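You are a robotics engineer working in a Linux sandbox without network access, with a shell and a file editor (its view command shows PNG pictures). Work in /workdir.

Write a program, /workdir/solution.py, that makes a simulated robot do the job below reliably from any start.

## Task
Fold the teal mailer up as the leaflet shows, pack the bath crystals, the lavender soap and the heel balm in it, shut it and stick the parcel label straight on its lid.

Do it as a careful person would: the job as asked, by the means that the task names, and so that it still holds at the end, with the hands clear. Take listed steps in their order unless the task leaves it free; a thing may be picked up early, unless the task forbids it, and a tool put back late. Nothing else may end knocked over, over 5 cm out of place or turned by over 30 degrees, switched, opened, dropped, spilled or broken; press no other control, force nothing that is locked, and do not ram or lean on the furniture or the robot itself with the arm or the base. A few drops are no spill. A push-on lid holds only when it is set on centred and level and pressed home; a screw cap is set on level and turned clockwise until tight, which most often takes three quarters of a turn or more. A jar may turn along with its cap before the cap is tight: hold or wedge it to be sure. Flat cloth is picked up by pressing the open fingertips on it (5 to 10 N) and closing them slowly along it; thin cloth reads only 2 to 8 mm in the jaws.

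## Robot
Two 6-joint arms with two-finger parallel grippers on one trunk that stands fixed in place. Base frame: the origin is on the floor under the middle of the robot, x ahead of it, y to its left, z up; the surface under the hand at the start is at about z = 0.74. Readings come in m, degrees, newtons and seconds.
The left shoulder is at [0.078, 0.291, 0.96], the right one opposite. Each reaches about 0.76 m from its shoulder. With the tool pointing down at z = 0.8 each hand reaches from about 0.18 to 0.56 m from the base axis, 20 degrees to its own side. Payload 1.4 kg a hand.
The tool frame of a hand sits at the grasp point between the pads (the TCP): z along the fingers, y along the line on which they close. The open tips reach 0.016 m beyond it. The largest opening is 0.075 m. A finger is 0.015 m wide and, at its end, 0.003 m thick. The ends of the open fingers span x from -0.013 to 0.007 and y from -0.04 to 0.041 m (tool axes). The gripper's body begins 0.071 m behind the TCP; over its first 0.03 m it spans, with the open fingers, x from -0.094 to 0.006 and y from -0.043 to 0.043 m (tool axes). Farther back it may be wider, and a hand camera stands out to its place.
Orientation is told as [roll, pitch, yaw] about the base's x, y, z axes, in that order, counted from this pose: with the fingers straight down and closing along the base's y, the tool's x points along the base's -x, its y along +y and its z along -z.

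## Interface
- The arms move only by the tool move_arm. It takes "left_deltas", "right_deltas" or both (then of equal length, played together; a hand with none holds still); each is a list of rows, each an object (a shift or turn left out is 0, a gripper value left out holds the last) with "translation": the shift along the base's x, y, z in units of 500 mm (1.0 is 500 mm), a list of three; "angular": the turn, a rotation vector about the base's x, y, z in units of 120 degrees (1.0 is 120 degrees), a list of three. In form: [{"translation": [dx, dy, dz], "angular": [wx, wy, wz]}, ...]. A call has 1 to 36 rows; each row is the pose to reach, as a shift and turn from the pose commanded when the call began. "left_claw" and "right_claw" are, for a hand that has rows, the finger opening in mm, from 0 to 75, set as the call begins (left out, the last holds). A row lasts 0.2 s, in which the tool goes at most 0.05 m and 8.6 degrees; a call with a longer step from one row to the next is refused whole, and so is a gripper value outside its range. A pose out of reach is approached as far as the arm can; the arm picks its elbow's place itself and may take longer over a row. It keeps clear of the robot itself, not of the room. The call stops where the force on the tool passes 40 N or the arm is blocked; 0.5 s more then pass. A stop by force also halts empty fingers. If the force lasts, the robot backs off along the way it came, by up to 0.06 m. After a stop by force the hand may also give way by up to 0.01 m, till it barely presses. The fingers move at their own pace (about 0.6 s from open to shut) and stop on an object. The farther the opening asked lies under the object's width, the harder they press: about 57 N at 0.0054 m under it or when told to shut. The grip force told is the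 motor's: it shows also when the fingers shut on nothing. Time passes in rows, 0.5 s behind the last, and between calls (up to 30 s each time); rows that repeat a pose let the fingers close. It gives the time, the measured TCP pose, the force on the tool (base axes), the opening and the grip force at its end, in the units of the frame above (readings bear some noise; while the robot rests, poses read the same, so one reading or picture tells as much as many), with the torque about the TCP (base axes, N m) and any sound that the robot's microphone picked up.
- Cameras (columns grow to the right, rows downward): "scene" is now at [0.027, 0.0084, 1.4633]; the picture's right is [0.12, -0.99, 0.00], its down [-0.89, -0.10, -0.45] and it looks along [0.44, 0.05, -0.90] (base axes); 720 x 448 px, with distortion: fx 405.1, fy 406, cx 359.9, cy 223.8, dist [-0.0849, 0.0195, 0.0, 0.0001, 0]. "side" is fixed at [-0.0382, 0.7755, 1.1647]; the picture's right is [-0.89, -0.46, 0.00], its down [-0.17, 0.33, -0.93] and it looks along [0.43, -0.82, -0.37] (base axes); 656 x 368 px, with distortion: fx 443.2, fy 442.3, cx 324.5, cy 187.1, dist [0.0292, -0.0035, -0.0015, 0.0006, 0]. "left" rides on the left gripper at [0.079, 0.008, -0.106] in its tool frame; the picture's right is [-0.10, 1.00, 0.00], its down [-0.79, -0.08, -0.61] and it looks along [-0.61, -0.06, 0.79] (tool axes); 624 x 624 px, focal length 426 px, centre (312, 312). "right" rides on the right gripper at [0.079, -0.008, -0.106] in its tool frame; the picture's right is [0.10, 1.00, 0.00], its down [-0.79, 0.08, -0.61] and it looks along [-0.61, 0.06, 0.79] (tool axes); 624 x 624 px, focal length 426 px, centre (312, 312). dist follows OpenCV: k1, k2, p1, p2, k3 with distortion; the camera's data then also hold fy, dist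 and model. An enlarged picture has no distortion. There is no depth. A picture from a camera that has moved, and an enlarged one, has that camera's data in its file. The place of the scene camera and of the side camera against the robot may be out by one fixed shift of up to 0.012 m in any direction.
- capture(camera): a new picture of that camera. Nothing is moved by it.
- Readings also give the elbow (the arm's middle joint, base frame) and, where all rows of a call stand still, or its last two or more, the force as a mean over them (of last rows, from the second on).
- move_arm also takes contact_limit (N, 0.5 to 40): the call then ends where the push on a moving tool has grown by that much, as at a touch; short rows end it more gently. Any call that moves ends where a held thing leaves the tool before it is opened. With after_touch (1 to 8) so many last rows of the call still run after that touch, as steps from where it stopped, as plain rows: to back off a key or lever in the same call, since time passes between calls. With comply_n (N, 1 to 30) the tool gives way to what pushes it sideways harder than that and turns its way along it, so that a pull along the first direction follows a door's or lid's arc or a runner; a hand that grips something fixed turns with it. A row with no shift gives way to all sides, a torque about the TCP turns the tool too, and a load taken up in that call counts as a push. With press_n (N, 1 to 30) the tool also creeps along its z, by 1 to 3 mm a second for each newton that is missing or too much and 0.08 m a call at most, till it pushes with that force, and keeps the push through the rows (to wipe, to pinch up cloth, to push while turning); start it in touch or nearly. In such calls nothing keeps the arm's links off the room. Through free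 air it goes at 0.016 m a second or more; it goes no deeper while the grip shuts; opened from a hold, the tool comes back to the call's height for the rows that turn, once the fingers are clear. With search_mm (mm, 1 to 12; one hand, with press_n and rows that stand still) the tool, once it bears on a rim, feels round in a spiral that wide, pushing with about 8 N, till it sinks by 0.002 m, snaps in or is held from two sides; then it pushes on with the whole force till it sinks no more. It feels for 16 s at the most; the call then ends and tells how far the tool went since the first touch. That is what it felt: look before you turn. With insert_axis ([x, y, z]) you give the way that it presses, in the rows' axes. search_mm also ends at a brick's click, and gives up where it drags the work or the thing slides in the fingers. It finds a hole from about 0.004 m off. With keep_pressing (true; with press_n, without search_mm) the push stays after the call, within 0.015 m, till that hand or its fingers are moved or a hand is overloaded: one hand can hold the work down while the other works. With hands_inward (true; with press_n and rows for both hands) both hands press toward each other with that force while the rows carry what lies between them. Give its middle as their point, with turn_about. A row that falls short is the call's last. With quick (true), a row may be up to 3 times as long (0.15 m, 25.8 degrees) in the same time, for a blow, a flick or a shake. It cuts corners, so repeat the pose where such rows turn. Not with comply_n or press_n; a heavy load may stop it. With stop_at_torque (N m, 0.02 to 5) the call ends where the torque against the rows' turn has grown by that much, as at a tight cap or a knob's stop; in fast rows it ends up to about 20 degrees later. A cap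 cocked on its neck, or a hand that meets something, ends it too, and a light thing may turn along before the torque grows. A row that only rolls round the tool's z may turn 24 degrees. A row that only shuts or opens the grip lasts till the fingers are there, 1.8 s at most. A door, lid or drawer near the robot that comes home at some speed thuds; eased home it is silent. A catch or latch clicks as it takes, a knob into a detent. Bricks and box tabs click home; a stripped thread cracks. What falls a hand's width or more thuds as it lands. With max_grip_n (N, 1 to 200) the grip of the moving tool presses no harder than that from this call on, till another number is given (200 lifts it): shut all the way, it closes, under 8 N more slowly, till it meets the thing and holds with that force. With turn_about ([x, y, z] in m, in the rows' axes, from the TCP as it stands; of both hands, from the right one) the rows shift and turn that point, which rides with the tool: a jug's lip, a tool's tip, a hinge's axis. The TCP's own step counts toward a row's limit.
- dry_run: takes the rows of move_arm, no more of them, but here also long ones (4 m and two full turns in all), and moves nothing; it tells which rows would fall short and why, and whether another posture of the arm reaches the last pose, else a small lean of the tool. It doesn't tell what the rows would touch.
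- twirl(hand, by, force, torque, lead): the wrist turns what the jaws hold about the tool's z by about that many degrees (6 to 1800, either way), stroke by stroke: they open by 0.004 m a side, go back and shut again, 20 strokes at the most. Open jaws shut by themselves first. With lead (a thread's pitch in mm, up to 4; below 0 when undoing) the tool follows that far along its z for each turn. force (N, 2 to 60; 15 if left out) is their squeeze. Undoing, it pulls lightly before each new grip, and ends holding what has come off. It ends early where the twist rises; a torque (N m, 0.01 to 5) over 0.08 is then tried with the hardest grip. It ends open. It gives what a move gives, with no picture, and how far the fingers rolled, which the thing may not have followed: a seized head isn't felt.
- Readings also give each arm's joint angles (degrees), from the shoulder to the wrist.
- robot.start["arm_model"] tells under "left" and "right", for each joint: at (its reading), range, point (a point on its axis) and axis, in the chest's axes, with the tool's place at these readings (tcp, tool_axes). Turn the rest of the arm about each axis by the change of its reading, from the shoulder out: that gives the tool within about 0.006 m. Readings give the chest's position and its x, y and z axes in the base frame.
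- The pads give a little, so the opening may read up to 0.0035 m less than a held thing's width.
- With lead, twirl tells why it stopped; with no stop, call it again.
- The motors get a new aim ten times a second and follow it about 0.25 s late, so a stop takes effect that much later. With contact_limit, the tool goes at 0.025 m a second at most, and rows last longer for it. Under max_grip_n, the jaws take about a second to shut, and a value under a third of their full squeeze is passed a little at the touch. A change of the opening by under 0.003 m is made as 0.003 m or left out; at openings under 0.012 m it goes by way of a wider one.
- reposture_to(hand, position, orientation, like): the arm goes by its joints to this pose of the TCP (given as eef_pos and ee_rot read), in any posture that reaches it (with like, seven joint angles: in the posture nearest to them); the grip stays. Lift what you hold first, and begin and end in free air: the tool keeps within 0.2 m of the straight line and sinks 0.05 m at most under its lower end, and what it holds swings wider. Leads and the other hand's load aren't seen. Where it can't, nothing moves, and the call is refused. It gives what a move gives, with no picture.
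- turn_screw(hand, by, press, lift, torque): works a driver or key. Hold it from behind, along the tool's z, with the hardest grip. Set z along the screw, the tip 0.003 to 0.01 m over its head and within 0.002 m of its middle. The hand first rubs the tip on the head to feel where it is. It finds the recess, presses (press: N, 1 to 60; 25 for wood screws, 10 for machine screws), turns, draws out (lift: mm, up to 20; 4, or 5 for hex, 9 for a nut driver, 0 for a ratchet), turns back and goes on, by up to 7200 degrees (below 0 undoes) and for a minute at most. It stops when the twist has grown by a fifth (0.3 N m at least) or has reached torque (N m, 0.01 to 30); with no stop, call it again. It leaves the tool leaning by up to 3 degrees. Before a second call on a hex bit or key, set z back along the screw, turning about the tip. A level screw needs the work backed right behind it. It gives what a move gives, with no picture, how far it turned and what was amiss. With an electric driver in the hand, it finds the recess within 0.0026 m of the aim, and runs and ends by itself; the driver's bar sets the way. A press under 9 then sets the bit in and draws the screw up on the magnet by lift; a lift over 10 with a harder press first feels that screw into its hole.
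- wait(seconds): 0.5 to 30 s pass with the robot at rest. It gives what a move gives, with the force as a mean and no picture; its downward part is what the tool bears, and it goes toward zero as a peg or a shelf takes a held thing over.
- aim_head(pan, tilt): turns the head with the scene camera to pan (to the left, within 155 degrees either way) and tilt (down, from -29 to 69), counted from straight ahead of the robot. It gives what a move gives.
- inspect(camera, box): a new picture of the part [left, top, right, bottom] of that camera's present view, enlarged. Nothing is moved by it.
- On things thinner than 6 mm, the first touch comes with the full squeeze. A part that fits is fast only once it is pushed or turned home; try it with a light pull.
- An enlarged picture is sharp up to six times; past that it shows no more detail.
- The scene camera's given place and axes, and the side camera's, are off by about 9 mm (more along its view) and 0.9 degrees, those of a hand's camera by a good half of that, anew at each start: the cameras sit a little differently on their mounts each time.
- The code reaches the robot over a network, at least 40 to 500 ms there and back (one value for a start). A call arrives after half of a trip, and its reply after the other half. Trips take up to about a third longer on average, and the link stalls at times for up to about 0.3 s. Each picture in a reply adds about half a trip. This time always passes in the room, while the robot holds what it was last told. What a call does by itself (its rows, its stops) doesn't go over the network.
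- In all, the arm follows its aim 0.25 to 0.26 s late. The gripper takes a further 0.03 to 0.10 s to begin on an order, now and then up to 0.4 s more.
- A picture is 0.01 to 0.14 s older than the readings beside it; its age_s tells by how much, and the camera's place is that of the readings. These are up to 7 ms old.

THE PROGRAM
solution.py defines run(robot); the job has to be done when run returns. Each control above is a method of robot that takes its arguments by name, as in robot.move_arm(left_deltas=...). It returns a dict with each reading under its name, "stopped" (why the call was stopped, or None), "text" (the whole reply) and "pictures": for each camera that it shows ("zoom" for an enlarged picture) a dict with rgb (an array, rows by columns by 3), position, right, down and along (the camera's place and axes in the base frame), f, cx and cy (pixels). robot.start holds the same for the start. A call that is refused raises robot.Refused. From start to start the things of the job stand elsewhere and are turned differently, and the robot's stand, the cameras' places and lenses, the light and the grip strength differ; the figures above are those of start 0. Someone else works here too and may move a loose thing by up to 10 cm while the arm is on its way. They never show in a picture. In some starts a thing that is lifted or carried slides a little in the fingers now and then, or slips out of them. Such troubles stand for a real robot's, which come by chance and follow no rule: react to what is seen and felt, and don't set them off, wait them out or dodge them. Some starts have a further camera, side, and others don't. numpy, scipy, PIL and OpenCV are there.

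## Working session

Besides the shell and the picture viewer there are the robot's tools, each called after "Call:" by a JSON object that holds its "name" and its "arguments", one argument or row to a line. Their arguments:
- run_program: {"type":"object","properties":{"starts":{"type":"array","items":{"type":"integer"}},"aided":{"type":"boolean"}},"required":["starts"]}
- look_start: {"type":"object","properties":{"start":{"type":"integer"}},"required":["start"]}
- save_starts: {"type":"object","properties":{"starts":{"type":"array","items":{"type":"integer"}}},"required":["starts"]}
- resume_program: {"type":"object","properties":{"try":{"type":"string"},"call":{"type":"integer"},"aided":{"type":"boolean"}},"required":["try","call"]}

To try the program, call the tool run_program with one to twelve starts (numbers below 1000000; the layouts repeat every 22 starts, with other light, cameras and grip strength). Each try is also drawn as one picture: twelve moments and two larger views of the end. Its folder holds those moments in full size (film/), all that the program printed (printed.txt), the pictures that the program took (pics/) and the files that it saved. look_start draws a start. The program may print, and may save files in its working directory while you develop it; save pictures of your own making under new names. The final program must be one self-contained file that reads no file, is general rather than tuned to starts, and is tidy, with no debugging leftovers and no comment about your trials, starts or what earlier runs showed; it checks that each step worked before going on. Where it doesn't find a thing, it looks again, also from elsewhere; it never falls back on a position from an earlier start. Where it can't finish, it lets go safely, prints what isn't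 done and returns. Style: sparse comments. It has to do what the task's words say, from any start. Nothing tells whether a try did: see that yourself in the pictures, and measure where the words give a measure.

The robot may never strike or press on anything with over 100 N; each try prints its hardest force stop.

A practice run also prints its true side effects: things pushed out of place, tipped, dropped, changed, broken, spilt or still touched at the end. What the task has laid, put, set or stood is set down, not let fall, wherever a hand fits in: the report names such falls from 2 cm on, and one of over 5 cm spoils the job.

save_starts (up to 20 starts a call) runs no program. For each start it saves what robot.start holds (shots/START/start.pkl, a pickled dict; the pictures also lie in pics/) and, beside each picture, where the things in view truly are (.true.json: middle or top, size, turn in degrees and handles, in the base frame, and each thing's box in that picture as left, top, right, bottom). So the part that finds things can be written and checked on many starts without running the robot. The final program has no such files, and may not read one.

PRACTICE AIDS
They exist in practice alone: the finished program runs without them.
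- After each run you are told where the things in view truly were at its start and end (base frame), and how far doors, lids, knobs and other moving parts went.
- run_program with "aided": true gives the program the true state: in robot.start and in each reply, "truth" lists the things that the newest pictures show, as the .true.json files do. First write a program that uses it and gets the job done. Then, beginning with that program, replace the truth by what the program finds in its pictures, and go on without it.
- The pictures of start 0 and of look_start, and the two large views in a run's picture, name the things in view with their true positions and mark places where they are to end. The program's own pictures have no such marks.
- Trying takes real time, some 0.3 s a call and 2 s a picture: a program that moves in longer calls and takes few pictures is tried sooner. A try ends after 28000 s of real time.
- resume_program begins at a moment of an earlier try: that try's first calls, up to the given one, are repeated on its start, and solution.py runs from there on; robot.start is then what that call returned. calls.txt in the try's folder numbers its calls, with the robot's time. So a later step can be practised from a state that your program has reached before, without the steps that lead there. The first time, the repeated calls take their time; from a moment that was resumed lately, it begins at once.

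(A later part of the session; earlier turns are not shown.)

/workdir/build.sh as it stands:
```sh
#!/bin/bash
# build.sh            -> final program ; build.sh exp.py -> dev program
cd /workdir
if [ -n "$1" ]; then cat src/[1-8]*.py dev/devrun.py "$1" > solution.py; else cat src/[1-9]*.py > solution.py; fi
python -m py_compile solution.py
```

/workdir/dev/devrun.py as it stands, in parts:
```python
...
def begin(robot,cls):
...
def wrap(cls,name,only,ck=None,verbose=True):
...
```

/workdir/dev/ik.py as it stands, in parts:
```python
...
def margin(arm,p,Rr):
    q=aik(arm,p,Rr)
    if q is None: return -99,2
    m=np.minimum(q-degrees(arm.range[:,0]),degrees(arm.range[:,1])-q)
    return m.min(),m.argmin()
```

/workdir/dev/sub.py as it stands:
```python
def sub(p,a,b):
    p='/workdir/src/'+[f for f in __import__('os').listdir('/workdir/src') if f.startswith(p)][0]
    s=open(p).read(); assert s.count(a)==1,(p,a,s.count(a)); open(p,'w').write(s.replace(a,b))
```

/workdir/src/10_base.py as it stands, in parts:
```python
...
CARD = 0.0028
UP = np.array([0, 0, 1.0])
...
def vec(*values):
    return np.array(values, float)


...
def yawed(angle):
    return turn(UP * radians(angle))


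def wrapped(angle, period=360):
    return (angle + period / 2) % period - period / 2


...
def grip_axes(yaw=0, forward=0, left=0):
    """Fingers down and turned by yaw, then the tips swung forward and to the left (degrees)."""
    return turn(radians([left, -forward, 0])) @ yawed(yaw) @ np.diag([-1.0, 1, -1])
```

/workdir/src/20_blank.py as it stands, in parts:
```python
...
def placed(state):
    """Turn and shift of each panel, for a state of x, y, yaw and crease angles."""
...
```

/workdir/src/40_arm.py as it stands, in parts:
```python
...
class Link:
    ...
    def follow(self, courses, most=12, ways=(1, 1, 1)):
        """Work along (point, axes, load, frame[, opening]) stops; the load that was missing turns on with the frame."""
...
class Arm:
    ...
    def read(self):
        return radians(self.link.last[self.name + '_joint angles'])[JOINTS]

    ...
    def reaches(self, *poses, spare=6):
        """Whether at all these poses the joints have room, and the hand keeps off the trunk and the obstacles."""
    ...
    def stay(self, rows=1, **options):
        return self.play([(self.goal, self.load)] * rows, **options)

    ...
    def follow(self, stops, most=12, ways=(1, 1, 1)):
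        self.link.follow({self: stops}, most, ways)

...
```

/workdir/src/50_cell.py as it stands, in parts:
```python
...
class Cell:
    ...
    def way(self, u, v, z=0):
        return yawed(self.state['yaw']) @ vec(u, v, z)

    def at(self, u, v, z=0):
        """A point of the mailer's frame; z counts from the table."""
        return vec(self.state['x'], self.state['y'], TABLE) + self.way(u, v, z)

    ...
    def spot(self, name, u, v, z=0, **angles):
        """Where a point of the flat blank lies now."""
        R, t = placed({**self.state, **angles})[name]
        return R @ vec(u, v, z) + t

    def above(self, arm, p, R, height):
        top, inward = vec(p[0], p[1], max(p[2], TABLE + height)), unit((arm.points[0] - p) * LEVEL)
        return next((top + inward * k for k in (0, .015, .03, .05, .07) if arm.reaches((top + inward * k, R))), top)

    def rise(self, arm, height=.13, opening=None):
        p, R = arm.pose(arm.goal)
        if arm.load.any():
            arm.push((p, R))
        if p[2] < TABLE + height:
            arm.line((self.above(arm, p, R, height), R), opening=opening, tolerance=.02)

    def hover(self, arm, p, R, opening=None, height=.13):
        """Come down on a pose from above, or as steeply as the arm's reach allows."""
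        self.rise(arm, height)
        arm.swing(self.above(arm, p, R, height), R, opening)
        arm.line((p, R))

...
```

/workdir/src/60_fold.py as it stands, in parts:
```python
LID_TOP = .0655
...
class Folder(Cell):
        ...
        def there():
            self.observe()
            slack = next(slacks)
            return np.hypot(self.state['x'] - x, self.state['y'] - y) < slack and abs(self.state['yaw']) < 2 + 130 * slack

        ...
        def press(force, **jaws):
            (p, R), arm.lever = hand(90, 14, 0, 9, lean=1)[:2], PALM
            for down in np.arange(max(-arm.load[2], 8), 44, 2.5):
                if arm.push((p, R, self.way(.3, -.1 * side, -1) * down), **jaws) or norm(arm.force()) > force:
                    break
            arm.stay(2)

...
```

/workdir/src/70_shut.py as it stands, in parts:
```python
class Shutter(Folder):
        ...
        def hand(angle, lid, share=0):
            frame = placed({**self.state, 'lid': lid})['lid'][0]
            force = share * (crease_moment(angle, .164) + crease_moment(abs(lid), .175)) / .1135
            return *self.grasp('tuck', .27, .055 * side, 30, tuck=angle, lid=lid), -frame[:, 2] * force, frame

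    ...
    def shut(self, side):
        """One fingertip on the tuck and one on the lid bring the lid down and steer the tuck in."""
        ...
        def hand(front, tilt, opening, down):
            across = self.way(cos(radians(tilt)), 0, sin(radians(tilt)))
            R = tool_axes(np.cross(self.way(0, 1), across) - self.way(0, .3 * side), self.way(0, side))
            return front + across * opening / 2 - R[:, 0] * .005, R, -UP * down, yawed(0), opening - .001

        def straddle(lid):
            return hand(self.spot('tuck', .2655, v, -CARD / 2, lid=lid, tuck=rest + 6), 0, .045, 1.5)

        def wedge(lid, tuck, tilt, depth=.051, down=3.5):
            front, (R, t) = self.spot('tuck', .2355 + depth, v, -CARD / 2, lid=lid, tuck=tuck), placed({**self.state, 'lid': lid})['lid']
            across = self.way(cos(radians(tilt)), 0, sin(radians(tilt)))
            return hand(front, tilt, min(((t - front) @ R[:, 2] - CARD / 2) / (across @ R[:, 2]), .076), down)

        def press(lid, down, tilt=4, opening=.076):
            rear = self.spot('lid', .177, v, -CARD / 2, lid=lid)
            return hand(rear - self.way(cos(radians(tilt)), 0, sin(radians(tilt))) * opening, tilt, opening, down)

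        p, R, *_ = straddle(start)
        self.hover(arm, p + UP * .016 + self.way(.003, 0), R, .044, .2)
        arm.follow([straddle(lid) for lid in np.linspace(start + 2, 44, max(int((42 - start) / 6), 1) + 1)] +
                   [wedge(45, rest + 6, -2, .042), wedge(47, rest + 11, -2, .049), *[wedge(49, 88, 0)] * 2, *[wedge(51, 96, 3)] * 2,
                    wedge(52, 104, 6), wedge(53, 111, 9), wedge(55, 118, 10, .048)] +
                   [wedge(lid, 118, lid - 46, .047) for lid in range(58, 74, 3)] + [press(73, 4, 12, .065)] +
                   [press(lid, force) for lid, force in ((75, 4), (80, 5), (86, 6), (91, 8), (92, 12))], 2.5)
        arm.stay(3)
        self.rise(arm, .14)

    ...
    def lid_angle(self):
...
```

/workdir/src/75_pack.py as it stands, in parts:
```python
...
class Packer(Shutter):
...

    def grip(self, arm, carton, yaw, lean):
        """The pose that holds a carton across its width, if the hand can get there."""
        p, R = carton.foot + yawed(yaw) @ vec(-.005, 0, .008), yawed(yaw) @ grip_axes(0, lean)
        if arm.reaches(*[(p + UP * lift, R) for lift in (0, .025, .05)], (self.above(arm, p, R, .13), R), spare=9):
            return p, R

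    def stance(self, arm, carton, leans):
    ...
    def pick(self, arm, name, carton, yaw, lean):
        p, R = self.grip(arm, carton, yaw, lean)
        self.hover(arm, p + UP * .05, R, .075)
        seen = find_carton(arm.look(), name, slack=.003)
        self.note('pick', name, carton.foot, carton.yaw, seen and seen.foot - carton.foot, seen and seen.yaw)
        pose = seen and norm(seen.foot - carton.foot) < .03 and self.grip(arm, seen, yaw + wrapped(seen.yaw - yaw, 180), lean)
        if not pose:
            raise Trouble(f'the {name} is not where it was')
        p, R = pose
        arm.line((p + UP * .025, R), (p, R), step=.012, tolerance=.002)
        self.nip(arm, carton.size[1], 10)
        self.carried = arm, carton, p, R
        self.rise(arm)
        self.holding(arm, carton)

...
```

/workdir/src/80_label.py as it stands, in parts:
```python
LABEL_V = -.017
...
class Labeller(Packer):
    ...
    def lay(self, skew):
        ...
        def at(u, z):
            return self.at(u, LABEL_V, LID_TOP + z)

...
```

```bash
cd /workdir; cat > dev/t.py <<'EOF'
exec(open('/workdir/dev/sub.py').read())
sub('50','for k in (0, .015, .03, .05, .07) if','for k in (0, .015, .03, .05, .07, -.03, -.06) if')
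sub('70','''        def press(lid, down, tilt=4, opening=.076):
            rear = self.spot('lid', .177, v, -CARD / 2, lid=lid)
''','''        def press(lid, tilt, opening, down=5):
            rear = self.spot('lid', .181, v, -CARD / 2, lid=lid)
''')
sub('70','''                   [wedge(lid, 118, lid - 46, .047) for lid in range(58, 74, 3)] + [press(73, 4, 12, .065)] +
                   [press(lid, force) for lid, force in ((75, 4), (80, 5), (86, 6), (91, 8), (92, 12))], 2.5)
''','''                   [wedge(lid, 116, 1.3 * lid - 62, .046, 4) for lid in range(58, 77, 3)] +
                   [press(78, 26, .056), press(79, 16, .06), press(81, 6, .066), press(84, 0, .076), press(88, 0, .076, 6),
                    press(91, 0, .076, 8), press(92, 0, .076, 12)], 5)
''')
sub('75','''    def grip(self, arm, carton, yaw, lean):
        """The pose that holds a carton across its width, if the hand can get there."""
        p, R = carton.foot + yawed(yaw) @ vec(-.005, 0, .008), yawed(yaw) @ grip_axes(0, lean)
        if arm.reaches(*[(p + UP * lift, R) for lift in (0, .025, .05)], (self.above(arm, p, R, .13), R), spare=9):
            return p, R
''','''    def grip(self, arm, carton, yaw, lean, margin=.014):
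        """The pose that holds a carton across its width, if the hand can get there with some margin."""
        p, R = carton.foot + yawed(yaw) @ vec(-.005, 0, .008), yawed(yaw) @ grip_axes(0, lean)
        ways = [UP * .025, UP * .05, *(yawed(angle)[:, 0] * margin for angle in range(0, 360, 90))]
        if arm.reaches(*[(p + way, R) for way in ways], (self.above(arm, p, R, .13), R), spare=5 + 200 * margin):
            return p, R
''')
sub('75','yaw + wrapped(seen.yaw - yaw, 180), lean)','yaw + wrapped(seen.yaw - yaw, 180), lean, 0)')
sub('80','return self.at(u, LABEL_V, LID_TOP + z)','return self.at(u - .0035, LABEL_V, LID_TOP + z)')
EOF
python dev/t.py; cat > dev/e.py <<'EOF'
RESUME='092_start3/ck_tilt.pkl'
def run(robot):
    job=begin(robot,Labeller)
    wrap(Shutter,'shut',['lid','tuck','wingL','wingR'])
    job.shut(1)
    print(job.lid_angle())
EOF
./build.sh dev/e.py; cat dev/off.py; cat dev/plan.py
```

```text
# offline access to the solution's code
import glob
for _f in sorted(glob.glob('/workdir/src/[1-8]*.py')): exec(compile(open(_f).read(),_f,'exec'))
exec(open('/workdir/dev/devrun.py').read())
class FakeRobot:
    def __init__(s,n=0): s.start=pickle.load(open('/workdir/shots/%d/start.pkl'%n,'rb'))
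def loadpic(f):
    p={k:(np.array(v) if isinstance(v,list) else v) for k,v in json.load(open(f[:-4]+'.json')).items()}
    p['rgb']=cv2.imread(f)[...,::-1].copy(); return prepared(p)
def alltruth(n):
    T={}
    for f in glob.glob(f'/workdir/shots/{n}/pics/*.true.json'):
        for t in json.load(open(f))['things']: T[t['name']]=t
    return T
def overlay(state,pic):
    im=pic['rgb'].copy()
    for name,(R,t) in placed(state).items():
        P=np.c_[PANELS[name][3],np.zeros(len(PANELS[name][3]))]@R.T+t
        if ((P-pic['position'])@pic['along']).min()<.02: continue
        cv2.polylines(im,[np.round((project(pic,P)-.5)*8).astype(np.int32)],True,(255,0,0),1,cv2.LINE_AA,3)
    return im
# offline check of the planner on the saved layouts
exec(open('/workdir/dev/kin.py').read())
Cell.note=lambda *a:None
Cell.nip=lambda s,arm,t,g:setattr(arm,'W',t)
real_bt=bare_table
def one(n):
    T=alltruth(n); m=tstate(list(T.values())); job=fake(Labeller,m['x'],m['y'],m['yaw'],check=False); out=[]
    t=T['parcel label']; label=Block(t['centre'],t['yaw']+90,LABEL)
    C={k:Block((*T[k]['centre'][:2],TABLE),T[k]['yaw'],CARTONS[k][0]) for k in CARTONS}
    edge=real_bt(prepared(FakeRobot(n).start['pictures']['scene']))[1]
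    job.link.obstacles=[Block(label.at(.034,0,-FEEDER[2]),label.yaw,FEEDER),Block(label.at(0,0,-FEEDER[2]),label.yaw,LABEL+UP*FEEDER[2])]
    P=np.dstack([GRID,np.full(GRID.shape[:2],TABLE)]).reshape(-1,3); flat=[True]
    def bt(pic):
        S=job.state; B=[Block(job.at((a+b)/2,0),S['yaw'],vec(b-a,2*v,.1)) for a,b,v in (FLAT if flat[0] else [(-.06,.06,.1),(.06,.2,.17)])]
        f=job.link.obstacles[0]; B.append(Block(f.foot*(1.1,1.1,1),f.yaw,f.size))
        d=np.min([b.gaps(P) for b in [*C.values(),*job.link.obstacles,*B]],0).reshape(GRID.shape[:2])
        return np.minimum(d,np.clip(GRID[...,0]-edge,0,1)),edge
    globals()['bare_table']=bt
    job.see_label=lambda:label; job.observe=lambda *a:1
    t0=time.time(); pl=job.plan_places(); out.append('%d e%.3f %s t%.1f'%(n,edge,' '.join('(%.2f,%.2f)'%tuple(p) for p in pl),time.time()-t0))
    room=min(gap(b,[(EARS_HIGH,(*pl[0],0)),(ROLL_HIGH,(*pl[1],0))]) for b in job.link.obstacles); out.append('room%.0f'%(room*1e3)+' sw'+','.join('%.0f'%(1e3*min(gap(b,[z]) for b in job.link.obstacles)) for z in job.zones[3:9]))
    def aside(k):
        c=C[k]; arm=job.arms[1 if c.foot[1]>job.state['y'] else -1]; st=job.stance(arm,c,(LEAN,15,0,42))
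        if st:
            C[k]=job.free_spot(arm,c,st[1],bt(0)[0]); out.append('%s:l%d>(%.2f,%.2f)'%(k[0],st[1],*C[k].foot[:2]))
        else:
            got=[]; f=arm.follow; arm.follow=lambda stops,m:got.append(stops[-1][0]-stops[0][0]); job.drag(arm,c,bt(0)[0]); del arm.follow; job.clear()
            C[k]=Block(c.foot+got[0],c.yaw,c.size); out.append('%s:DRAG(%.2f,%.2f)'%(k[0],*got[0][:2]))
    try:
        for i in range(8):
            b=[k for k in sorted(C,key=lambda k:C[k].foot[0]) if gap(C[k],job.zones)<.02]
            if not b: break
            aside(b[0])
        job.slide(*pl[0]); job.clear(); job.slide(*pl[1]); job.clear()
        job.state.update(x=pl[2][0],y=0); flat[0]=False; job.zones=job.zones[:1]; out.append('|')
        for k in PACKING:
            for i in range(5):
                arm=job.arms[1 if C[k].foot[1]>0 else -1]
                if job.stance(arm,C[k],[LEAN]): break
                aside(k)
            else: out.append('STUCK '+k)
            del C[k]
        LOG.update(gap=1,rows=0,calls=0,near={})
        sk=job.peel(label); out.append('skew%d'%sk); job.lay(sk)
    except Trouble as e: out.append('!!'+str(e))
    return ' '.join(out)
if __name__=='__main__':
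    from multiprocessing import Pool
    with Pool(2) as p:
        for r in p.map(one,range(20)): print(r)
```

```bash
cd /workdir; sed -i 's/arm.follow=lambda stops,m:/arm.follow=lambda stops,*m:/' dev/plan.py; nohup python dev/plan.py > dev/plan.out 2>&1 &
sleep 1
```

```text
(no output)
```

Call:
{"name": "resume_program", "arguments": {
  "try": "092_start3",
  "call": 833,
  "aided": true
}}

```text
start 3: the program ran to its end; ended at 1744 s after 39 calls; force stops 0; side effects: none; picture: runs/093_start3/film.png
truly, at the start (base frame, m): teal mailer middle [0.436, 0.049, 0.741], turned -120.0 degrees; bath crystals middle [0.625, 0.349, 0.748], turned -175.0 degrees; teal mailer inside top [0.44, 0.047, 0.743], turned -120.0 degrees; lavender soap middle [0.386, 0.401, 0.748], turned 61.0 degrees; heel balm middle [0.377, -0.28, 0.748], turned 94.0 degrees; parcel label middle [0.518, -0.328, 0.815], turned -87.0 degrees; teal mailer front wall middle [0.358, 0.094, 0.741], turned to 0.0 degrees (shut 90.0, open 0.0); teal mailer right inner wall middle [0.336, -0.123, 0.741], turned to 0.0 degrees (shut 90.0, open 0.0); teal mailer right wall top middle [0.353, -0.094, 0.741], turned to 0.0 degrees (shut 90.0, open 0.0); teal mailer right front ear middle [0.298, -0.011, 0.741], turned to -0.0 degrees (shut 90.0, open 0.0); teal mailer left front ear middle [0.421, 0.198, 0.741], turned to -0.0 degrees (shut 90.0, open 0.0); teal mailer right outer wall middle [0.371, -0.064, 0.741], turned to -0.0 degrees (shut 90.0, open 0.0); teal mailer left outer wall middle [0.502, 0.161, 0.741], turned to -0.0 degrees (shut 90.0, open 0.0); teal mailer right back ear middle [0.452, -0.101, 0.741], turned to 0.0 degrees (shut 90.0, open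 0.0); teal mailer left wall top middle [0.52, 0.191, 0.741], turned to 0.0 degrees (shut 90.0, open 0.0); teal mailer left inner wall middle [0.537, 0.22, 0.741], turned to 0.0 degrees (shut 90.0, open 0.0)
truly, at the end (base frame, m): teal mailer middle [0.335, 0.038, 0.741], turned -99.0 degrees; bath crystals middle [0.355, 0.07, 0.751], turned 171.0 degrees; teal mailer inside top [0.339, 0.037, 0.743], turned -99.0 degrees; lavender soap middle [0.349, 0.002, 0.751], turned -9.0 degrees; heel balm middle [0.361, 0.063, 0.767], turned -9.0 degrees; parcel label middle [0.518, -0.328, 0.815], turned -87.0 degrees; teal mailer left lid wing middle [0.365, 0.121, 0.85], turned to 90.0 degrees (shut 90.0, open 0.0); teal mailer left wall top middle [0.349, 0.132, 0.805], turned to 86.7 degrees (shut 90.0, open 0.0); teal mailer left front ear middle [0.317, 0.137, 0.772], turned to 89.5 degrees (shut 90.0, open 0.0); label feeder middle [0.551, -0.326, 0.777], turned -87.0 degrees; teal mailer left outer wall middle [0.35, 0.135, 0.773], turned to 89.6 degrees (shut 90.0, open 0.0); teal mailer left inner wall middle [0.349, 0.128, 0.774], turned to 92.6 degrees (shut 90.0, open 0.0); teal mailer left back ear middle [0.382, 0.127, 0.772], turned to 89.5 degrees (shut 90.0, open 0.0); teal mailer tuck flap middle [0.325, 0.039, 0.91], turned to 70.3 degrees (shut 90.0, open 0.0); teal mailer right lid wing middle [0.339, -0.049, 0.85], turned to 95.0 degrees (shut 90.0, open 0.0); teal mailer right wall top middle [0.321, -0.057, 0.805], turned to 89.8 degrees (shut 90.0, open 0.0)
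truly, parts that move: teal mailer front wall turns from 90 (shut) to 0 (open) degrees: 0 at the start, 0 to 140.1 on the way, 89.5 at the end; teal mailer right inner wall turns from 90 (shut) to 0 (open) degrees: 0 at the start, 0 to 107.4 on the way, 89.5 at the end; teal mailer right wall top turns from 90 (shut) to 0 (open) degrees: 0 at the start, -0.1 to 99.4 on the way, 89.8 at the end; teal mailer right front ear turns from 90 (shut) to 0 (open) degrees: -0 at the start, -11 to 151.3 on the way, 89.5 at the end; teal mailer left front ear turns from 90 (shut) to 0 (open) degrees: -0 at the start, -11 to 151.2 on the way, 89.5 at the end; teal mailer right outer wall turns from 90 (shut) to 0 (open) degrees: -0 at the start, -0.1 to 90.4 on the way, 89.6 at the end; teal mailer left outer wall turns from 90 (shut) to 0 (open) degrees: -0 at the start, -0.1 to 91.1 on the way, 89.6 at the end; teal mailer right back ear turns from 90 (shut) to 0 (open) degrees: 0 at the start, 0 to 154.5 on the way, 89.5 at the end
 F2,-1,5 w75.0  (381,3,1.0) lid=46 tuck=105 wingL=90 wingR=95
847 l -16,3,94 at -19,2,95 F0,-1,4 w71.3  (381,3,1.0) lid=48 tuck=110 wingL=90 wingR=95
848 l -13,3,91 at -17,3,91 F1,-3,5 w66.1  (380,3,1.0) lid=50 tuck=117 wingL=90 wingR=95
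849 l -11,3,89 at -14,4,90 F1,-3,5 w62.7  (378,4,1.0) lid=50 tuck=123 wingL=90 wingR=95
850 l -14,3,87 at -13,4,87 F1,-3,3 w59.9  (377,4,1.0) lid=50 tuck=128 wingL=90 wingR=95
851 l -16,3,84 at -13,4,84 F1,-1,3 w58.9  (376,5,1.0) lid=49 tuck=130 wingL=90 wingR=95
852 l -17,3,80 at -15,4,80 F1,-2,4 w58.4  (376,5,1.0) lid=53 tuck=130 wingL=90 wingR=95
853 l -19,3,76 at -7,4,82 F1,1,1 w58.7 stopped in row 1 (left hand): the held thing left the tool; the commanded pose is now the measured one (375,4,1.0) lid=42 tuck=124 wingL=90 wingR=95
854 l -19,3,76 at -9,3,81 F3,-1,4 w56.6  (374,4,1.0) lid=41 tuck=125 wingL=90 wingR=95
855 l -20,3,72 at -11,3,78 F4,-1,6 w56.7  (373,4,1.0) lid=44 tuck=125 wingL=90 wingR=95
856 l -21,3,69 at -6,2,80 F-0,0,2 w55.9 stopped in row 1 (left hand): the held thing left the tool; the commanded pose is now the measured one (370,3,2.0) lid=38 tuck=109 wingL=90 wingR=95
857 l -21,3,69 at -9,1,77 F0,1,10 w56.3  (370,3,2.0) lid=39 tuck=107 wingL=90 wingR=95
858 l -21,3,64 at -3,1,82 F-0,0,3 w54.6 stopped in row 1 (left hand): the held thing left the tool; the commanded pose is now the measured one (370,3,2.0) lid=37 tuck=93 wingL=90 wingR=95
859 l -21,3,64 at -11,-1,75 F2,-1,11 w56.1  (370,3,2.0) lid=41 tuck=89 wingL=90 wingR=95
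860 l -24,3,67 at -10,1,80 F1,2,12 w56.3  (369,3,1.0) lid=32 tuck=89 wingL=90 wingR=95
861 l -28,3,70 at -7,-1,87 F-1,1,17 w59.6  (367,2,1.0) lid=22 tuck=90 wingL=90 wingR=95
862 l -32,3,73 at -6,-1,92 F1,2,17 w65.2  (367,2,1.0) lid=14 tuck=90 wingL=90 wingR=95
863 l -38,3,73 at -2,-1,94 F0,2,20 w75.0  (368,2,1.0 tilt4) lid=15 tuck=90 wingL=90 wingR=95
864 l -38,3,69 at -4,-1,92 F1,1,22 w75.0  (368,2,1.0 tilt5) lid=16 tuck=90 wingL=90 wingR=95
865 l -38,3,66 at 12,-3,81 F4,2,20 w75.0  (369,4,-2.0 tilt28) lid=44 tuck=89 wingL=90 wingR=95
866 l -38,3,65 at 12,-3,80 F7,2,22 w75.0  (369,4,-2.0 tilt28) lid=46 tuck=88 wingL=90 wingR=95
867 l -38,3,65 at 12,-3,79 F6,2,22 w75.0  (369,4,-2.0 tilt28) lid=47 tuck=88 wingL=90 wingR=95
868 l -38,3,65 at 8,-9,85 F2,0,10 w75.0  (360,7,-8.0 tilt32) lid=49 tuck=86 wingL=90 wingR=95
869 l -38,3,140 at -43,6,130 F1,-0,-1 w75.0  (332,15,-8.0) lid=14 tuck=70 wingL=90 wingR=95
872 angle lid 21.884 true 21.99917735755747 @(331,38,-9)
21.88448976628631
```

```bash
cd /workdir; head -14 runs/093_start3/printed.txt | cut -c1-140; cat dev/plan.out
```

```text
834 l 17,3,200 at 18,5,201 F-3,2,-2 w44.4  (381,3,1.0) lid=17 tuck=73 wingL=90 wingR=95
835 l 17,3,183 at 19,2,188 F3,-1,1 w44.4  (381,3,1.0) lid=17 tuck=73 wingL=90 wingR=95
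836 l 17,3,183 at 18,3,185 F1,-0,0 w44.4  (381,3,1.0) lid=17 tuck=73 wingL=90 wingR=95
837 l 11,3,165 at 9,5,166 F0,0,2 w44.4  (381,3,1.0) lid=21 tuck=84 wingL=90 wingR=95
838 l -2,3,155 at -3,5,156 F0,-2,2 w44.4  (381,3,1.0) lid=28 tuck=86 wingL=90 wingR=95
839 l -13,3,143 at -14,4,144 F1,-1,2 w44.4  (381,3,1.0) lid=35 tuck=89 wingL=90 wingR=95
840 l -22,3,130 at -23,4,130 F0,-2,2 w44.5  (381,3,1.0) lid=40 tuck=93 wingL=90 wingR=95
841 l -23,3,120 at -20,3,118 F-1,1,3 w61.9  (381,3,1.0) lid=40 tuck=98 wingL=90 wingR=95
842 l -21,3,108 at -19,2,108 F-1,-0,3 w75.0  (381,3,1.0) lid=40 tuck=101 wingL=90 wingR=95
843 l -24,3,104 at -20,0,103 F1,-1,3 w75.0  (381,3,1.0) lid=43 tuck=104 wingL=90 wingR=95
844 l -24,3,104 at -21,0,103 F3,-1,3 w75.0  (381,3,1.0) lid=43 tuck=104 wingL=90 wingR=95
845 l -20,3,97 at -21,1,99 F1,-2,3 w75.0  (381,3,1.0) lid=45 tuck=105 wingL=90 wingR=95
846 l -20,3,97 at -21,1,99 F2,-1,5 w75.0  (381,3,1.0) lid=46 tuck=105 wingL=90 wingR=95
847 l -16,3,94 at -19,2,95 F0,-1,4 w71.3  (381,3,1.0) lid=48 tuck=110 wingL=90 wingR=95
0 e0.214 (0.39,0.02) (0.38,0.02) (0.39,0.00) t0.8 room17 sw105,93,82,72,62,54 h:l0>(0.41,-0.42) b:l30>(0.52,0.40) | skew0
1 e0.290 (0.39,0.02) (0.38,0.02) (0.39,0.00) t0.6 room95 sw64,82,98,106,113,121 l:l30>(0.42,0.43) h:l30>(0.46,-0.42) b:l30>(0.49,0.35) | skew0
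2 e0.258 (0.40,0.02) (0.39,0.02) (0.39,0.00) t0.6 room67 sw1,33,66,82,96,110 l:l30>(0.42,0.41) | skew0
3 e0.278 (0.38,0.02) (0.37,0.02) (0.39,0.00) t0.5 room47 sw48,68,88,103,92,82 h:l30>(0.41,-0.40) | skew0
4 e0.334 (0.42,0.02) (0.41,0.02) (0.40,0.00) t0.4 room61 sw134,126,112,111,107,61 h:l30>(0.42,-0.39) b:l30>(0.41,0.41) | skew0
5 e0.242 (0.39,0.02) (0.37,0.04) (0.39,0.00) t0.8 room15 sw130,127,124,122,119,117 l:l30>(0.46,0.40) h:l30>(0.34,-0.47) | skew0
6 e0.266 (0.41,0.03) (0.40,0.03) (0.39,0.00) t0.6 room19 sw67,77,89,99,104,78 h:l30>(0.42,-0.39) | l:DRAG(-0.08,0.00) skew0
7 e0.270 (0.38,0.02) (0.37,0.02) (0.39,0.00) t0.6 room44 sw97,102,111,120,105,89 b:l30>(0.36,0.43) | skew0
8 e0.222 (0.38,0.12) (0.37,0.12) (0.39,0.00) t0.8 room10 sw0,1,14,30,47,64 l:l30>(0.52,0.40) b:l30>(0.46,0.49) | skew0
9 e0.258 (0.40,0.02) (0.39,0.02) (0.39,0.00) t0.7 room34 sw127,115,103,91,78,66 h:l30>(0.42,-0.39) | skew-20
10 e0.254 (0.39,0.02) (0.38,0.02) (0.39,0.00) t0.8 room69 sw138,134,130,128,127,127 l:l30>(0.46,0.46) h:l30>(0.41,-0.39) | skew0
11 e0.254 (0.39,0.02) (0.38,0.02) (0.39,0.00) t0.8 room116 sw0,21,50,80,112,144 b:l30>(0.42,0.41) | skew0
12 e0.246 (0.39,0.10) (0.36,0.10) (0.39,0.00) t0.8 room19 sw29,47,65,76,68,62 l:l15>(0.42,0.49) h:l30>(0.42,-0.39) | skew0
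13 e0.218 (0.39,0.02) (0.38,0.02) (0.39,0.00) t0.7 room27 sw22,33,45,56,68,81 l:l30>(0.42,0.41) | skew0
14 e0.218 (0.38,0.04) (0.37,0.04) (0.39,0.00) t0.8 room17 sw54,57,59,61,63,66 | skew0
15 e0.266 (0.41,0.02) (0.40,0.02) (0.39,0.00) t0.6 room59 sw143,136,129,121,114,106 h:l30>(0.42,-0.39) | skew0
16 e0.298 (0.39,0.02) (0.38,0.02) (0.39,0.00) t0.5 room48 sw101,96,92,89,86,84 h:l30>(0.42,-0.40) l:l30>(0.42,0.41) | b:DRAG(-0.08,-0.01) skew0
17 e0.218 (0.39,0.02) (0.38,0.02) (0.39,0.00) t0.8 room36 sw132,123,114,103,92,81 h:l30>(0.42,-0.39) | skew-20
18 e0.254 (0.39,0.12) (0.38,0.12) (0.39,0.00) t0.7 room12 sw19,31,42,42,36,30 h:l30>(0.42,-0.39) l:l30>(0.52,0.41) | b:l42>(0.41,0.38) skew0
19 e0.274 (0.38,0.02) (0.37,0.02) (0.39,0.00) t0.6 room35 sw76,76,80,75,58,41 l:l30>(0.47,0.38) b:l30>(0.36,0.41) | skew0
```

View /workdir/runs/093_start3/film.png

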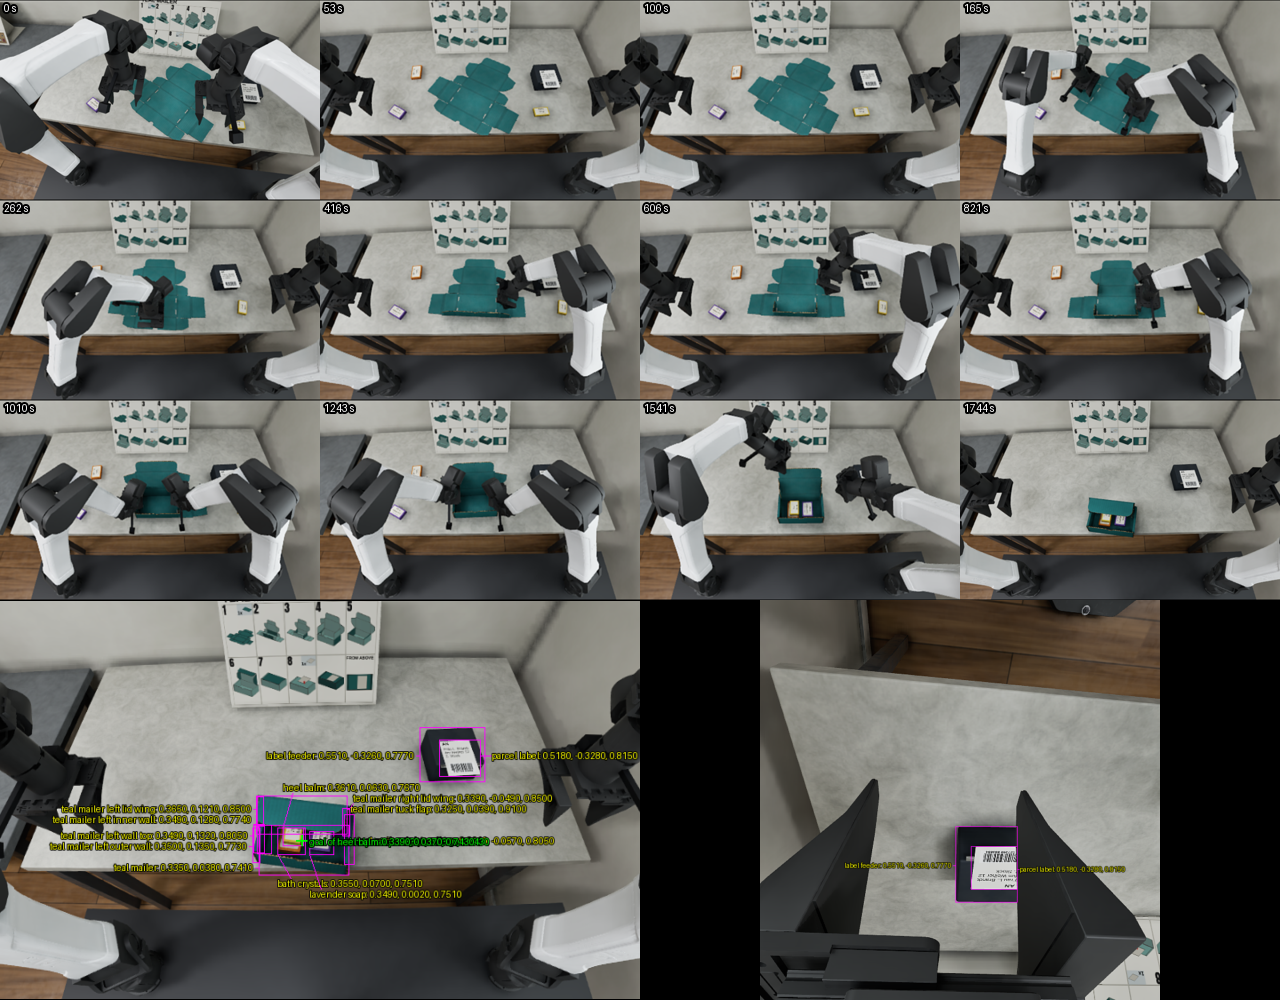

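```bash
cd /workdir; cat > dev/t.py <<'EOF'
exec(open('/workdir/dev/sub.py').read())
sub('70',"self.spot('lid', .181, v,","self.spot('lid', .172, v,")
sub('70','''                   [wedge(lid, 116, 1.3 * lid - 62, .046, 4) for lid in range(58, 77, 3)] +
                   [press(78, 26, .056), press(79, 16, .06), press(81, 6, .066), press(84, 0, .076), press(88, 0, .076, 6),
                    press(91, 0, .076, 8), press(92, 0, .076, 12)], 5)
''','''                   [wedge(lid, 118, lid - 46, .047) for lid in range(58, 80, 3)] +
                   [press(81, 24, .066), press(82, 15, .071), press(83, 6, .076), press(85, -3, .076), press(88, -6, .076, 6),
                    press(91, -6, .076, 8), press(92, -6, .076, 12)], 5)
''')
EOF
python dev/t.py; sed -i "s/\['lid','tuck','wingL','wingR'\]/['lid','tuck']/" dev/e.py; ./build.sh dev/e.py
```

```text
(no output)
```

Call:
{"name": "resume_program", "arguments": {
  "try": "092_start3",
  "call": 833,
  "aided": true
}}

```text
start 3: the program ran to its end; ended at 1756 s after 46 calls; force stops 0; side effects: none; picture: runs/094_start3/film.png
truly, at the start (base frame, m): teal mailer middle [0.436, 0.049, 0.741], turned -120.0 degrees; bath crystals middle [0.625, 0.349, 0.748], turned -175.0 degrees; teal mailer inside top [0.44, 0.047, 0.743], turned -120.0 degrees; lavender soap middle [0.386, 0.401, 0.748], turned 61.0 degrees; heel balm middle [0.377, -0.28, 0.748], turned 94.0 degrees; parcel label middle [0.518, -0.328, 0.815], turned -87.0 degrees; teal mailer front wall middle [0.358, 0.094, 0.741], turned to 0.0 degrees (shut 90.0, open 0.0); teal mailer right inner wall middle [0.336, -0.123, 0.741], turned to 0.0 degrees (shut 90.0, open 0.0); teal mailer right wall top middle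 [0.353, -0.094, 0.741], turned to 0.0 degrees (shut 90.0, open 0.0); teal mailer right front ear middle [0.298, -0.011, 0.741], turned to -0.0 degrees (shut 90.0, open 0.0); teal mailer left front ear middle [0.421, 0.198, 0.741], turned to -0.0 degrees (shut 90.0, open 0.0); teal mailer right outer wall middle [0.371, -0.064, 0.741], turned to -0.0 degrees (shut 90.0, open 0.0); teal mailer left outer wall middle [0.502, 0.161, 0.741], turned to -0.0 degrees (shut 90.0, open 0.0); teal mailer right back ear middle [0.452, -0.101, 0.741], turned to 0.0 degrees (shut 90.0, open 0.0); teal mailer left wall top middle [0.52, 0.191, 0.741], turned to 0.0 degrees (shut 90.0, open 0.0); teal mailer left inner wall middle [0.537, 0.22, 0.741], turned to 0.0 degrees (shut 90.0, open 0.0)
truly, at the end (base frame, m): teal mailer middle [0.38, 0.003, 0.741], turned -89.0 degrees; lavender soap middle [0.385, -0.029, 0.751], turned 1.0 degrees; parcel label middle [0.518, -0.328, 0.815], turned -87.0 degrees; label feeder middle [0.551, -0.326, 0.777], turned -87.0 degrees; teal mailer left wall top middle [0.379, 0.098, 0.805], turned to 86.8 degrees (shut 90.0, open 0.0); teal mailer left lid wing middle [0.375, 0.09, 0.809], turned to 90.0 degrees (shut 90.0, open 0.0); teal mailer right wall top middle [0.381, -0.093, 0.805], turned to 89.9 degrees (shut 90.0, open 0.0); teal mailer left outer wall middle [0.379, 0.101, 0.773], turned to 89.6 degrees (shut 90.0, open 0.0); teal mailer right outer wall middle [0.381, -0.096, 0.773], turned to 89.6 degrees (shut 90.0, open 0.0); teal mailer left inner wall middle [0.379, 0.094, 0.774], turned to 92.5 degrees (shut 90.0, open 0.0); teal mailer right inner wall middle [0.381, -0.089, 0.774], turned to 89.5 degrees (shut 90.0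, open 0.0); teal mailer tuck flap middle [0.329, 0.002, 0.827], turned to 104.1 degrees (shut 90.0, open 0.0)
truly, parts that move: teal mailer front wall turns from 90 (shut) to 0 (open) degrees: 0 at the start, 0 to 89.4 on the way, 89.4 at the end; teal mailer right inner wall turns from 90 (shut) to 0 (open) degrees: 0 at the start, 0 to 89.5 on the way, 89.5 at the end; teal mailer right wall top turns from 90 (shut) to 0 (open) degrees: 0 at the start, 0 to 89.9 on the way, 89.9 at the end; teal mailer right front ear turns from 90 (shut) to 0 (open) degrees: -0 at the start, -0 to -0 on the way, -0 at the end; teal mailer left front ear turns from 90 (shut) to 0 (open) degrees: -0 at the start, -0 to -0 on the way, -0 at the end; teal mailer right outer wall turns from 90 (shut) to 0 (open) degrees: -0 at the start, -0 to 89.6 on the way, 89.6 at the end; teal mailer left outer wall turns from 90 (shut) to 0 (open) degrees: -0 at the start, -0 to 89.6 on the way, 89.6 at the end; teal mailer right back ear turns from 90 (shut) to 0 (open) degrees: 0 at the start, 0 to 0 on the way, 0 at the end
08 at -16,2,112 F-1,-0,4 w75.0  (381,3,1.0) lid=35 tuck=101
843 l -24,3,104 at -18,1,106 F1,-1,4 w75.0  (381,3,1.0) lid=37 tuck=104
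844 l -24,3,104 at -18,1,105 F2,1,5 w75.0  (381,3,1.0) lid=38 tuck=104
845 l -20,3,97 at -19,1,103 F2,-2,5 w75.0  (381,3,1.0) lid=40 tuck=105
846 l -20,3,97 at -18,1,101 F1,0,4 w75.0  (381,3,1.0) lid=40 tuck=106
847 l -16,3,94 at -16,1,97 F1,-1,6 w71.4  (381,3,1.0) lid=42 tuck=112
848 l -13,3,91 at -13,1,93 F2,-1,4 w66.8  (380,3,1.0) lid=42 tuck=118
849 l -11,3,89 at -8,1,92 F-0,1,3 w61.7 stopped in row 1 (left hand): the held thing left the tool; the commanded pose is now the measured one (380,3,1.0) lid=41 tuck=126
850 l -11,3,89 at -10,1,91 F-0,0,6 w61.9  (380,3,1.0) lid=41 tuck=125
851 l -12,3,86 at -11,1,87 F0,-1,10 w62.0  (380,3,1.0) lid=44 tuck=126
852 l -13,3,82 at -12,1,84 F-0,-1,9 w62.0  (380,3,1.0) lid=47 tuck=126
853 l -13,3,78 at -13,1,80 F1,-0,6 w62.0  (380,3,1.0) lid=51 tuck=126
854 l -14,3,74 at -13,2,76 F-1,-1,11 w62.2  (380,3,1.0) lid=54 tuck=126
855 l -14,3,71 at -14,2,72 F-1,-1,9 w62.2  (380,3,1.0) lid=58 tuck=126
856 l -15,3,67 at -14,2,70 F0,-0,10 w62.2  (380,3,1.0) lid=61 tuck=126
857 l -15,3,63 at -15,3,64 F-2,-1,11 w62.2  (380,3,1.0) lid=67 tuck=127
858 l -14,3,59 at -13,2,62 F-1,1,2 w61.6 stopped in row 1 (left hand): the held thing left the tool; the commanded pose is now the measured one (381,2,1.0) lid=74 tuck=128
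859 l -14,3,59 at -16,1,59 F-1,0,16 w60.9  (381,2,1.0) lid=74 tuck=128
860 l -21,3,61 at -19,4,56 F-0,-0,7 w65.5  (381,2,1.0) lid=80 tuck=123
861 l -25,3,65 at -20,4,61 F-1,-0,8 w71.3  (381,2,1.0) lid=79 tuck=117
862 l -28,3,69 at -22,4,67 F-1,1,8 w75.0  (381,3,1.0) lid=76 tuck=111
863 l -29,3,74 at -21,4,77 F-1,1,11 w75.0  (381,3,1.0) lid=68 tuck=111
864 l -29,3,73 at -21,4,80 F-1,1,15 w75.0  (381,3,1.0) lid=66 tuck=111
865 l -29,3,70 at -22,3,78 F-2,1,20 w75.0  (381,3,1.0) lid=67 tuck=111
866 l -29,3,69 at -24,4,75 F-3,2,24 w75.0  (381,2,1.0) lid=67 tuck=111
867 l -29,3,69 at -24,4,75 F-3,1,25 w75.0  (381,2,1.0) lid=67 tuck=111
868 l -29,3,69 at -18,1,81 F-0,1,9 w75.0  (381,2,1.0) lid=66 tuck=111
869 l -29,3,140 at -29,6,138 F-1,-0,-2 w75.0  (380,3,1.0) lid=63 tuck=104
876 side [(np.float64(0.484375), np.float64(49.194891437040965)), (np.float64(0.7058823529411765), np.float64(63.100712808278374)), (np.float64(0.5), np.float64(79.14785045180338)), (np.float64(0.5153061224489796), np.float64(87.16258868160644))] 
879 angle lid 63.101 true 63.947445383724926 @(379,3,1)
63.100712808278374
```

```bash
cd /workdir; cat > dev/t.py <<'EOF'
exec(open('/workdir/dev/sub.py').read())
s=open('src/70_shut.py').read()
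a=s.index("        def wedge(lid, tuck"); b=s.index("        arm.stay(3)\n        self.rise(arm, .14)")
s=s[:a]+'''        def wedge(lid, tuck, depth, down=3):
            front, (R, t) = self.spot('tuck', .2355 + depth, v, -CARD / 2, lid=lid, tuck=tuck), placed({**self.state, 'lid': lid})['lid']
            tilt = lid + tuck / 2 - 92
            across = self.way(cos(radians(tilt)), 0, sin(radians(tilt)))
            return hand(front, tilt, min(((t - front) @ R[:, 2] - CARD / 2) / (across @ R[:, 2]), .076), down)

        def press(lid, tilt, opening, down=4):
            rear = self.spot('lid', .186, v, -CARD / 2, lid=lid)
            return hand(rear - self.way(cos(radians(tilt)), 0, sin(radians(tilt))) * opening, tilt, opening, down)

        p, R, *_ = straddle(start)
        self.hover(arm, p + UP * .016 + self.way(.003, 0), R, .044, .2)
        arm.follow([straddle(lid) for lid in np.linspace(start + 2, 44, max(int((42 - start) / 6), 1) + 1)] +
                   [wedge(45, rest + 6, .037, 2), wedge(46, rest + 7, .043, 2.5), wedge(47, rest + 9, .048), *[wedge(49, 88, .049)] * 2,
                    wedge(50, 94, .049), wedge(51, 100, .049), wedge(52, 106, .048), wedge(54, 112, .047)] +
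                   [wedge(lid, 113, .046) for lid in range(57, 73, 3)] +
                   [press(75, 28, .058), press(78, 20, .063), press(81, 11, .068), press(84, 3, .076), press(88, 0, .076, 6),
                    press(91, 0, .076, 8), press(92, 0, .076, 12)], 4)
'''+s[b:]
s=s.replace("return front + across * opening / 2 - R[:, 0] * .005, R,","return front + across * opening / 2 - R[:, 0] * .005 - self.way(1, 0, 1) * down * .0005, R,")
open('src/70_shut.py','w').write(s)
EOF
python dev/t.py; cat > dev/e.py <<'EOF'
RESUME='092_start3/ck_tilt.pkl'
def run(robot):
    job=begin(robot,Labeller)
    wrap(Shutter,'shut',['lid','tuck'])
    sys.stdout=open('log.txt','w',buffering=1)
    job.shut(1)
EOF
./build.sh dev/e.py
```

```text
(no output)
```

Call:
{"name": "resume_program", "arguments": {
  "try": "092_start3",
  "call": 833,
  "aided": true
}}

```text
start 3: the program ran to its end; ended at 1729 s after 31 calls; force stops 0; side effects: none; picture: runs/095_start3/film.png
truly, at the start (base frame, m): teal mailer middle [0.436, 0.049, 0.741], turned -120.0 degrees; bath crystals middle [0.625, 0.349, 0.748], turned -175.0 degrees; teal mailer inside top [0.44, 0.047, 0.743], turned -120.0 degrees; lavender soap middle [0.386, 0.401, 0.748], turned 61.0 degrees; heel balm middle [0.377, -0.28, 0.748], turned 94.0 degrees; parcel label middle [0.518, -0.328, 0.815], turned -87.0 degrees; teal mailer front wall middle [0.358, 0.094, 0.741], turned to 0.0 degrees (shut 90.0, open 0.0); teal mailer right inner wall middle [0.336, -0.123, 0.741], turned to 0.0 degrees (shut 90.0, open 0.0); teal mailer right wall top middle [0.353, -0.094, 0.741], turned to 0.0 degrees (shut 90.0, open 0.0); teal mailer right front ear middle [0.298, -0.011, 0.741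], turned to -0.0 degrees (shut 90.0, open 0.0); teal mailer left front ear middle [0.421, 0.198, 0.741], turned to -0.0 degrees (shut 90.0, open 0.0); teal mailer right outer wall middle [0.371, -0.064, 0.741], turned to -0.0 degrees (shut 90.0, open 0.0); teal mailer left outer wall middle [0.502, 0.161, 0.741], turned to -0.0 degrees (shut 90.0, open 0.0); teal mailer right back ear middle [0.452, -0.101, 0.741], turned to 0.0 degrees (shut 90.0, open 0.0); teal mailer left wall top middle [0.52, 0.191, 0.741], turned to 0.0 degrees (shut 90.0, open 0.0); teal mailer left inner wall middle [0.537, 0.22, 0.741], turned to 0.0 degrees (shut 90.0, open 0.0)
truly, at the end (base frame, m): lavender soap middle [0.377, -0.028, 0.751], turned 1.0 degrees; parcel label middle [0.518, -0.328, 0.815], turned -87.0 degrees; teal mailer lid middle [0.374, 0.004, 0.802], turned to 91.1 degrees (shut 90.0, open 0.0); teal mailer front wall middle [0.314, 0.003, 0.773], turned to 89.2 degrees (shut 90.0, open 0.0); teal mailer left wall top middle [0.372, 0.099, 0.805], turned to 86.8 degrees (shut 90.0, open 0.0); teal mailer left lid wing middle [0.372, 0.091, 0.779], turned to 90.0 degrees (shut 90.0, open 0.0); teal mailer right wall top middle [0.375, -0.091, 0.805], turned to 89.9 degrees (shut 90.0, open 0.0); teal mailer left inner wall middle [0.372, 0.095, 0.774], turned to 92.5 degrees (shut 90.0, open 0.0); teal mailer left outer wall middle [0.372, 0.102, 0.773], turned to 89.6 degrees (shut 90.0, open 0.0); teal mailer back wall middle [0.432, 0.005, 0.773], turned to 91.2 degrees (shut 90.0, open 0.0); teal mailer right inner wall middle [0.375, -0.088, 0.774], turned to 89.5 degrees (shut 90.0, open 0.0); teal mailer right outer wall middle [0.375, -0.095, 0.773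], turned to 89.6 degrees (shut 90.0, open 0.0); label feeder middle [0.551, -0.326, 0.777], turned -87.0 degrees
truly, parts that move: teal mailer front wall turns from 90 (shut) to 0 (open) degrees: 0 at the start, 0 to 89.4 on the way, 89.2 at the end; teal mailer right inner wall turns from 90 (shut) to 0 (open) degrees: 0 at the start, 0 to 89.5 on the way, 89.5 at the end; teal mailer right wall top turns from 90 (shut) to 0 (open) degrees: 0 at the start, 0 to 89.9 on the way, 89.9 at the end; teal mailer right front ear turns from 90 (shut) to 0 (open) degrees: -0 at the start, -0 to -0 on the way, -0 at the end; teal mailer left front ear turns from 90 (shut) to 0 (open) degrees: -0 at the start, -0 to -0 on the way, -0 at the end; teal mailer right outer wall turns from 90 (shut) to 0 (open) degrees: -0 at the start, -0 to 89.6 on the way, 89.6 at the end; teal mailer left outer wall turns from 90 (shut) to 0 (open) degrees: -0 at the start, -0 to 89.6 on the way, 89.6 at the end; teal mailer right back ear turns from 90 (shut) to 0 (open) degrees: 0 at the start, 0 to 0 on the way, 0 at the end
```

```bash
cd /workdir; cut -c1-120 runs/095_start3/log.txt
```

```text
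834 l 16,3,200 at 17,5,200 F-3,1,-2 w44.4  (381,3,1.0) lid=17 tuck=73
835 l 16,3,182 at 15,4,183 F0,1,-0 w44.4  (381,3,1.0) lid=17 tuck=73
836 l 10,3,164 at 9,4,167 F2,-1,2 w44.4  (381,3,1.0) lid=20 tuck=84
837 l -2,3,154 at -3,5,155 F1,-1,2 w44.4  (381,3,1.0) lid=28 tuck=89
838 l -13,3,142 at -13,4,144 F1,-1,3 w44.4  (381,3,1.0) lid=35 tuck=90
839 l -23,3,129 at -24,5,130 F1,-1,2 w44.5  (381,3,1.0) lid=41 tuck=92
840 l -22,3,120 at -19,3,123 F-2,1,5 w57.3  (381,3,1.0) lid=39 tuck=98
841 l -23,3,114 at -19,2,115 F1,-1,3 w67.2  (381,3,1.0) lid=38 tuck=103
842 l -24,3,108 at -21,2,109 F2,-0,4 w73.4  (381,3,1.0) lid=40 tuck=101
843 l -25,3,105 at -23,2,106 F2,-1,4 w73.4  (381,3,1.0) lid=43 tuck=101
844 l -25,3,105 at -23,2,105 F1,0,3 w73.4  (381,3,1.0) lid=43 tuck=101
845 l -24,3,102 at -24,2,101 F1,-2,4 w68.6  (380,3,1.0) lid=46 tuck=106
846 l -23,3,99 at -25,3,98 F1,-2,3 w65.0  (379,3,1.0) lid=49 tuck=110
847 l -21,3,97 at -25,3,93 F1,-2,2 w60.8  (377,3,1.0) lid=52 tuck=115
848 l -21,3,94 at -25,4,91 F1,-3,2 w55.7  (376,4,1.0) lid=54 tuck=122
849 l -22,3,91 at -25,5,88 F2,-1,2 w51.9  (375,4,1.0) lid=57 tuck=125
850 l -24,3,87 at -26,5,85 F1,-1,2 w51.9  (375,4,1.0) lid=60 tuck=125
851 l -25,3,82 at -27,5,81 F0,-1,1 w51.9  (375,4,1.0) lid=63 tuck=125
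852 l -26,3,78 at -28,5,77 F0,-1,4 w51.9  (375,4,1.0) lid=66 tuck=125
853 l -26,3,74 at -27,6,72 F-0,-0,3 w51.9  (378,4,1.0) lid=70 tuck=125
854 l -27,3,69 at -27,6,68 F-1,1,3 w51.9  (378,4,1.0) lid=73 tuck=124
855 l -31,3,68 at -28,4,70 F-2,2,2 w58.7  (379,4,1.0) lid=71 tuck=117
856 l -35,3,68 at -28,4,71 F-1,3,4 w61.0  (379,4,1.0) lid=72 tuck=114
857 l -40,3,69 at -32,2,71 F-1,1,4 w67.3  (379,3,1.0) lid=74 tuck=102
858 l -45,3,70 at -36,1,72 F-0,0,2 w75.0  (379,4,1.0) lid=79 tuck=99
859 l -46,3,66 at -44,3,63 F1,1,3 w75.0  (373,4,1.0) lid=91 tuck=88
860 l -47,3,62 at -43,2,63 F1,-0,9 w75.0  (373,4,1.0) lid=91 tuck=88
861 l -49,3,59 at -45,2,62 F1,-0,15 w75.0  (373,4,1.0) lid=91 tuck=88
862 l -49,3,59 at -45,3,62 F1,-0,16 w75.0  (373,4,1.0) lid=91 tuck=88
863 l -49,3,59 at -40,3,64 F-0,0,5 w75.0  (373,4,1.0) lid=91 tuck=88
864 l -49,3,140 at -49,7,141 F-0,-0,-1 w75.0  (373,4,1.0) lid=91 tuck=88
```

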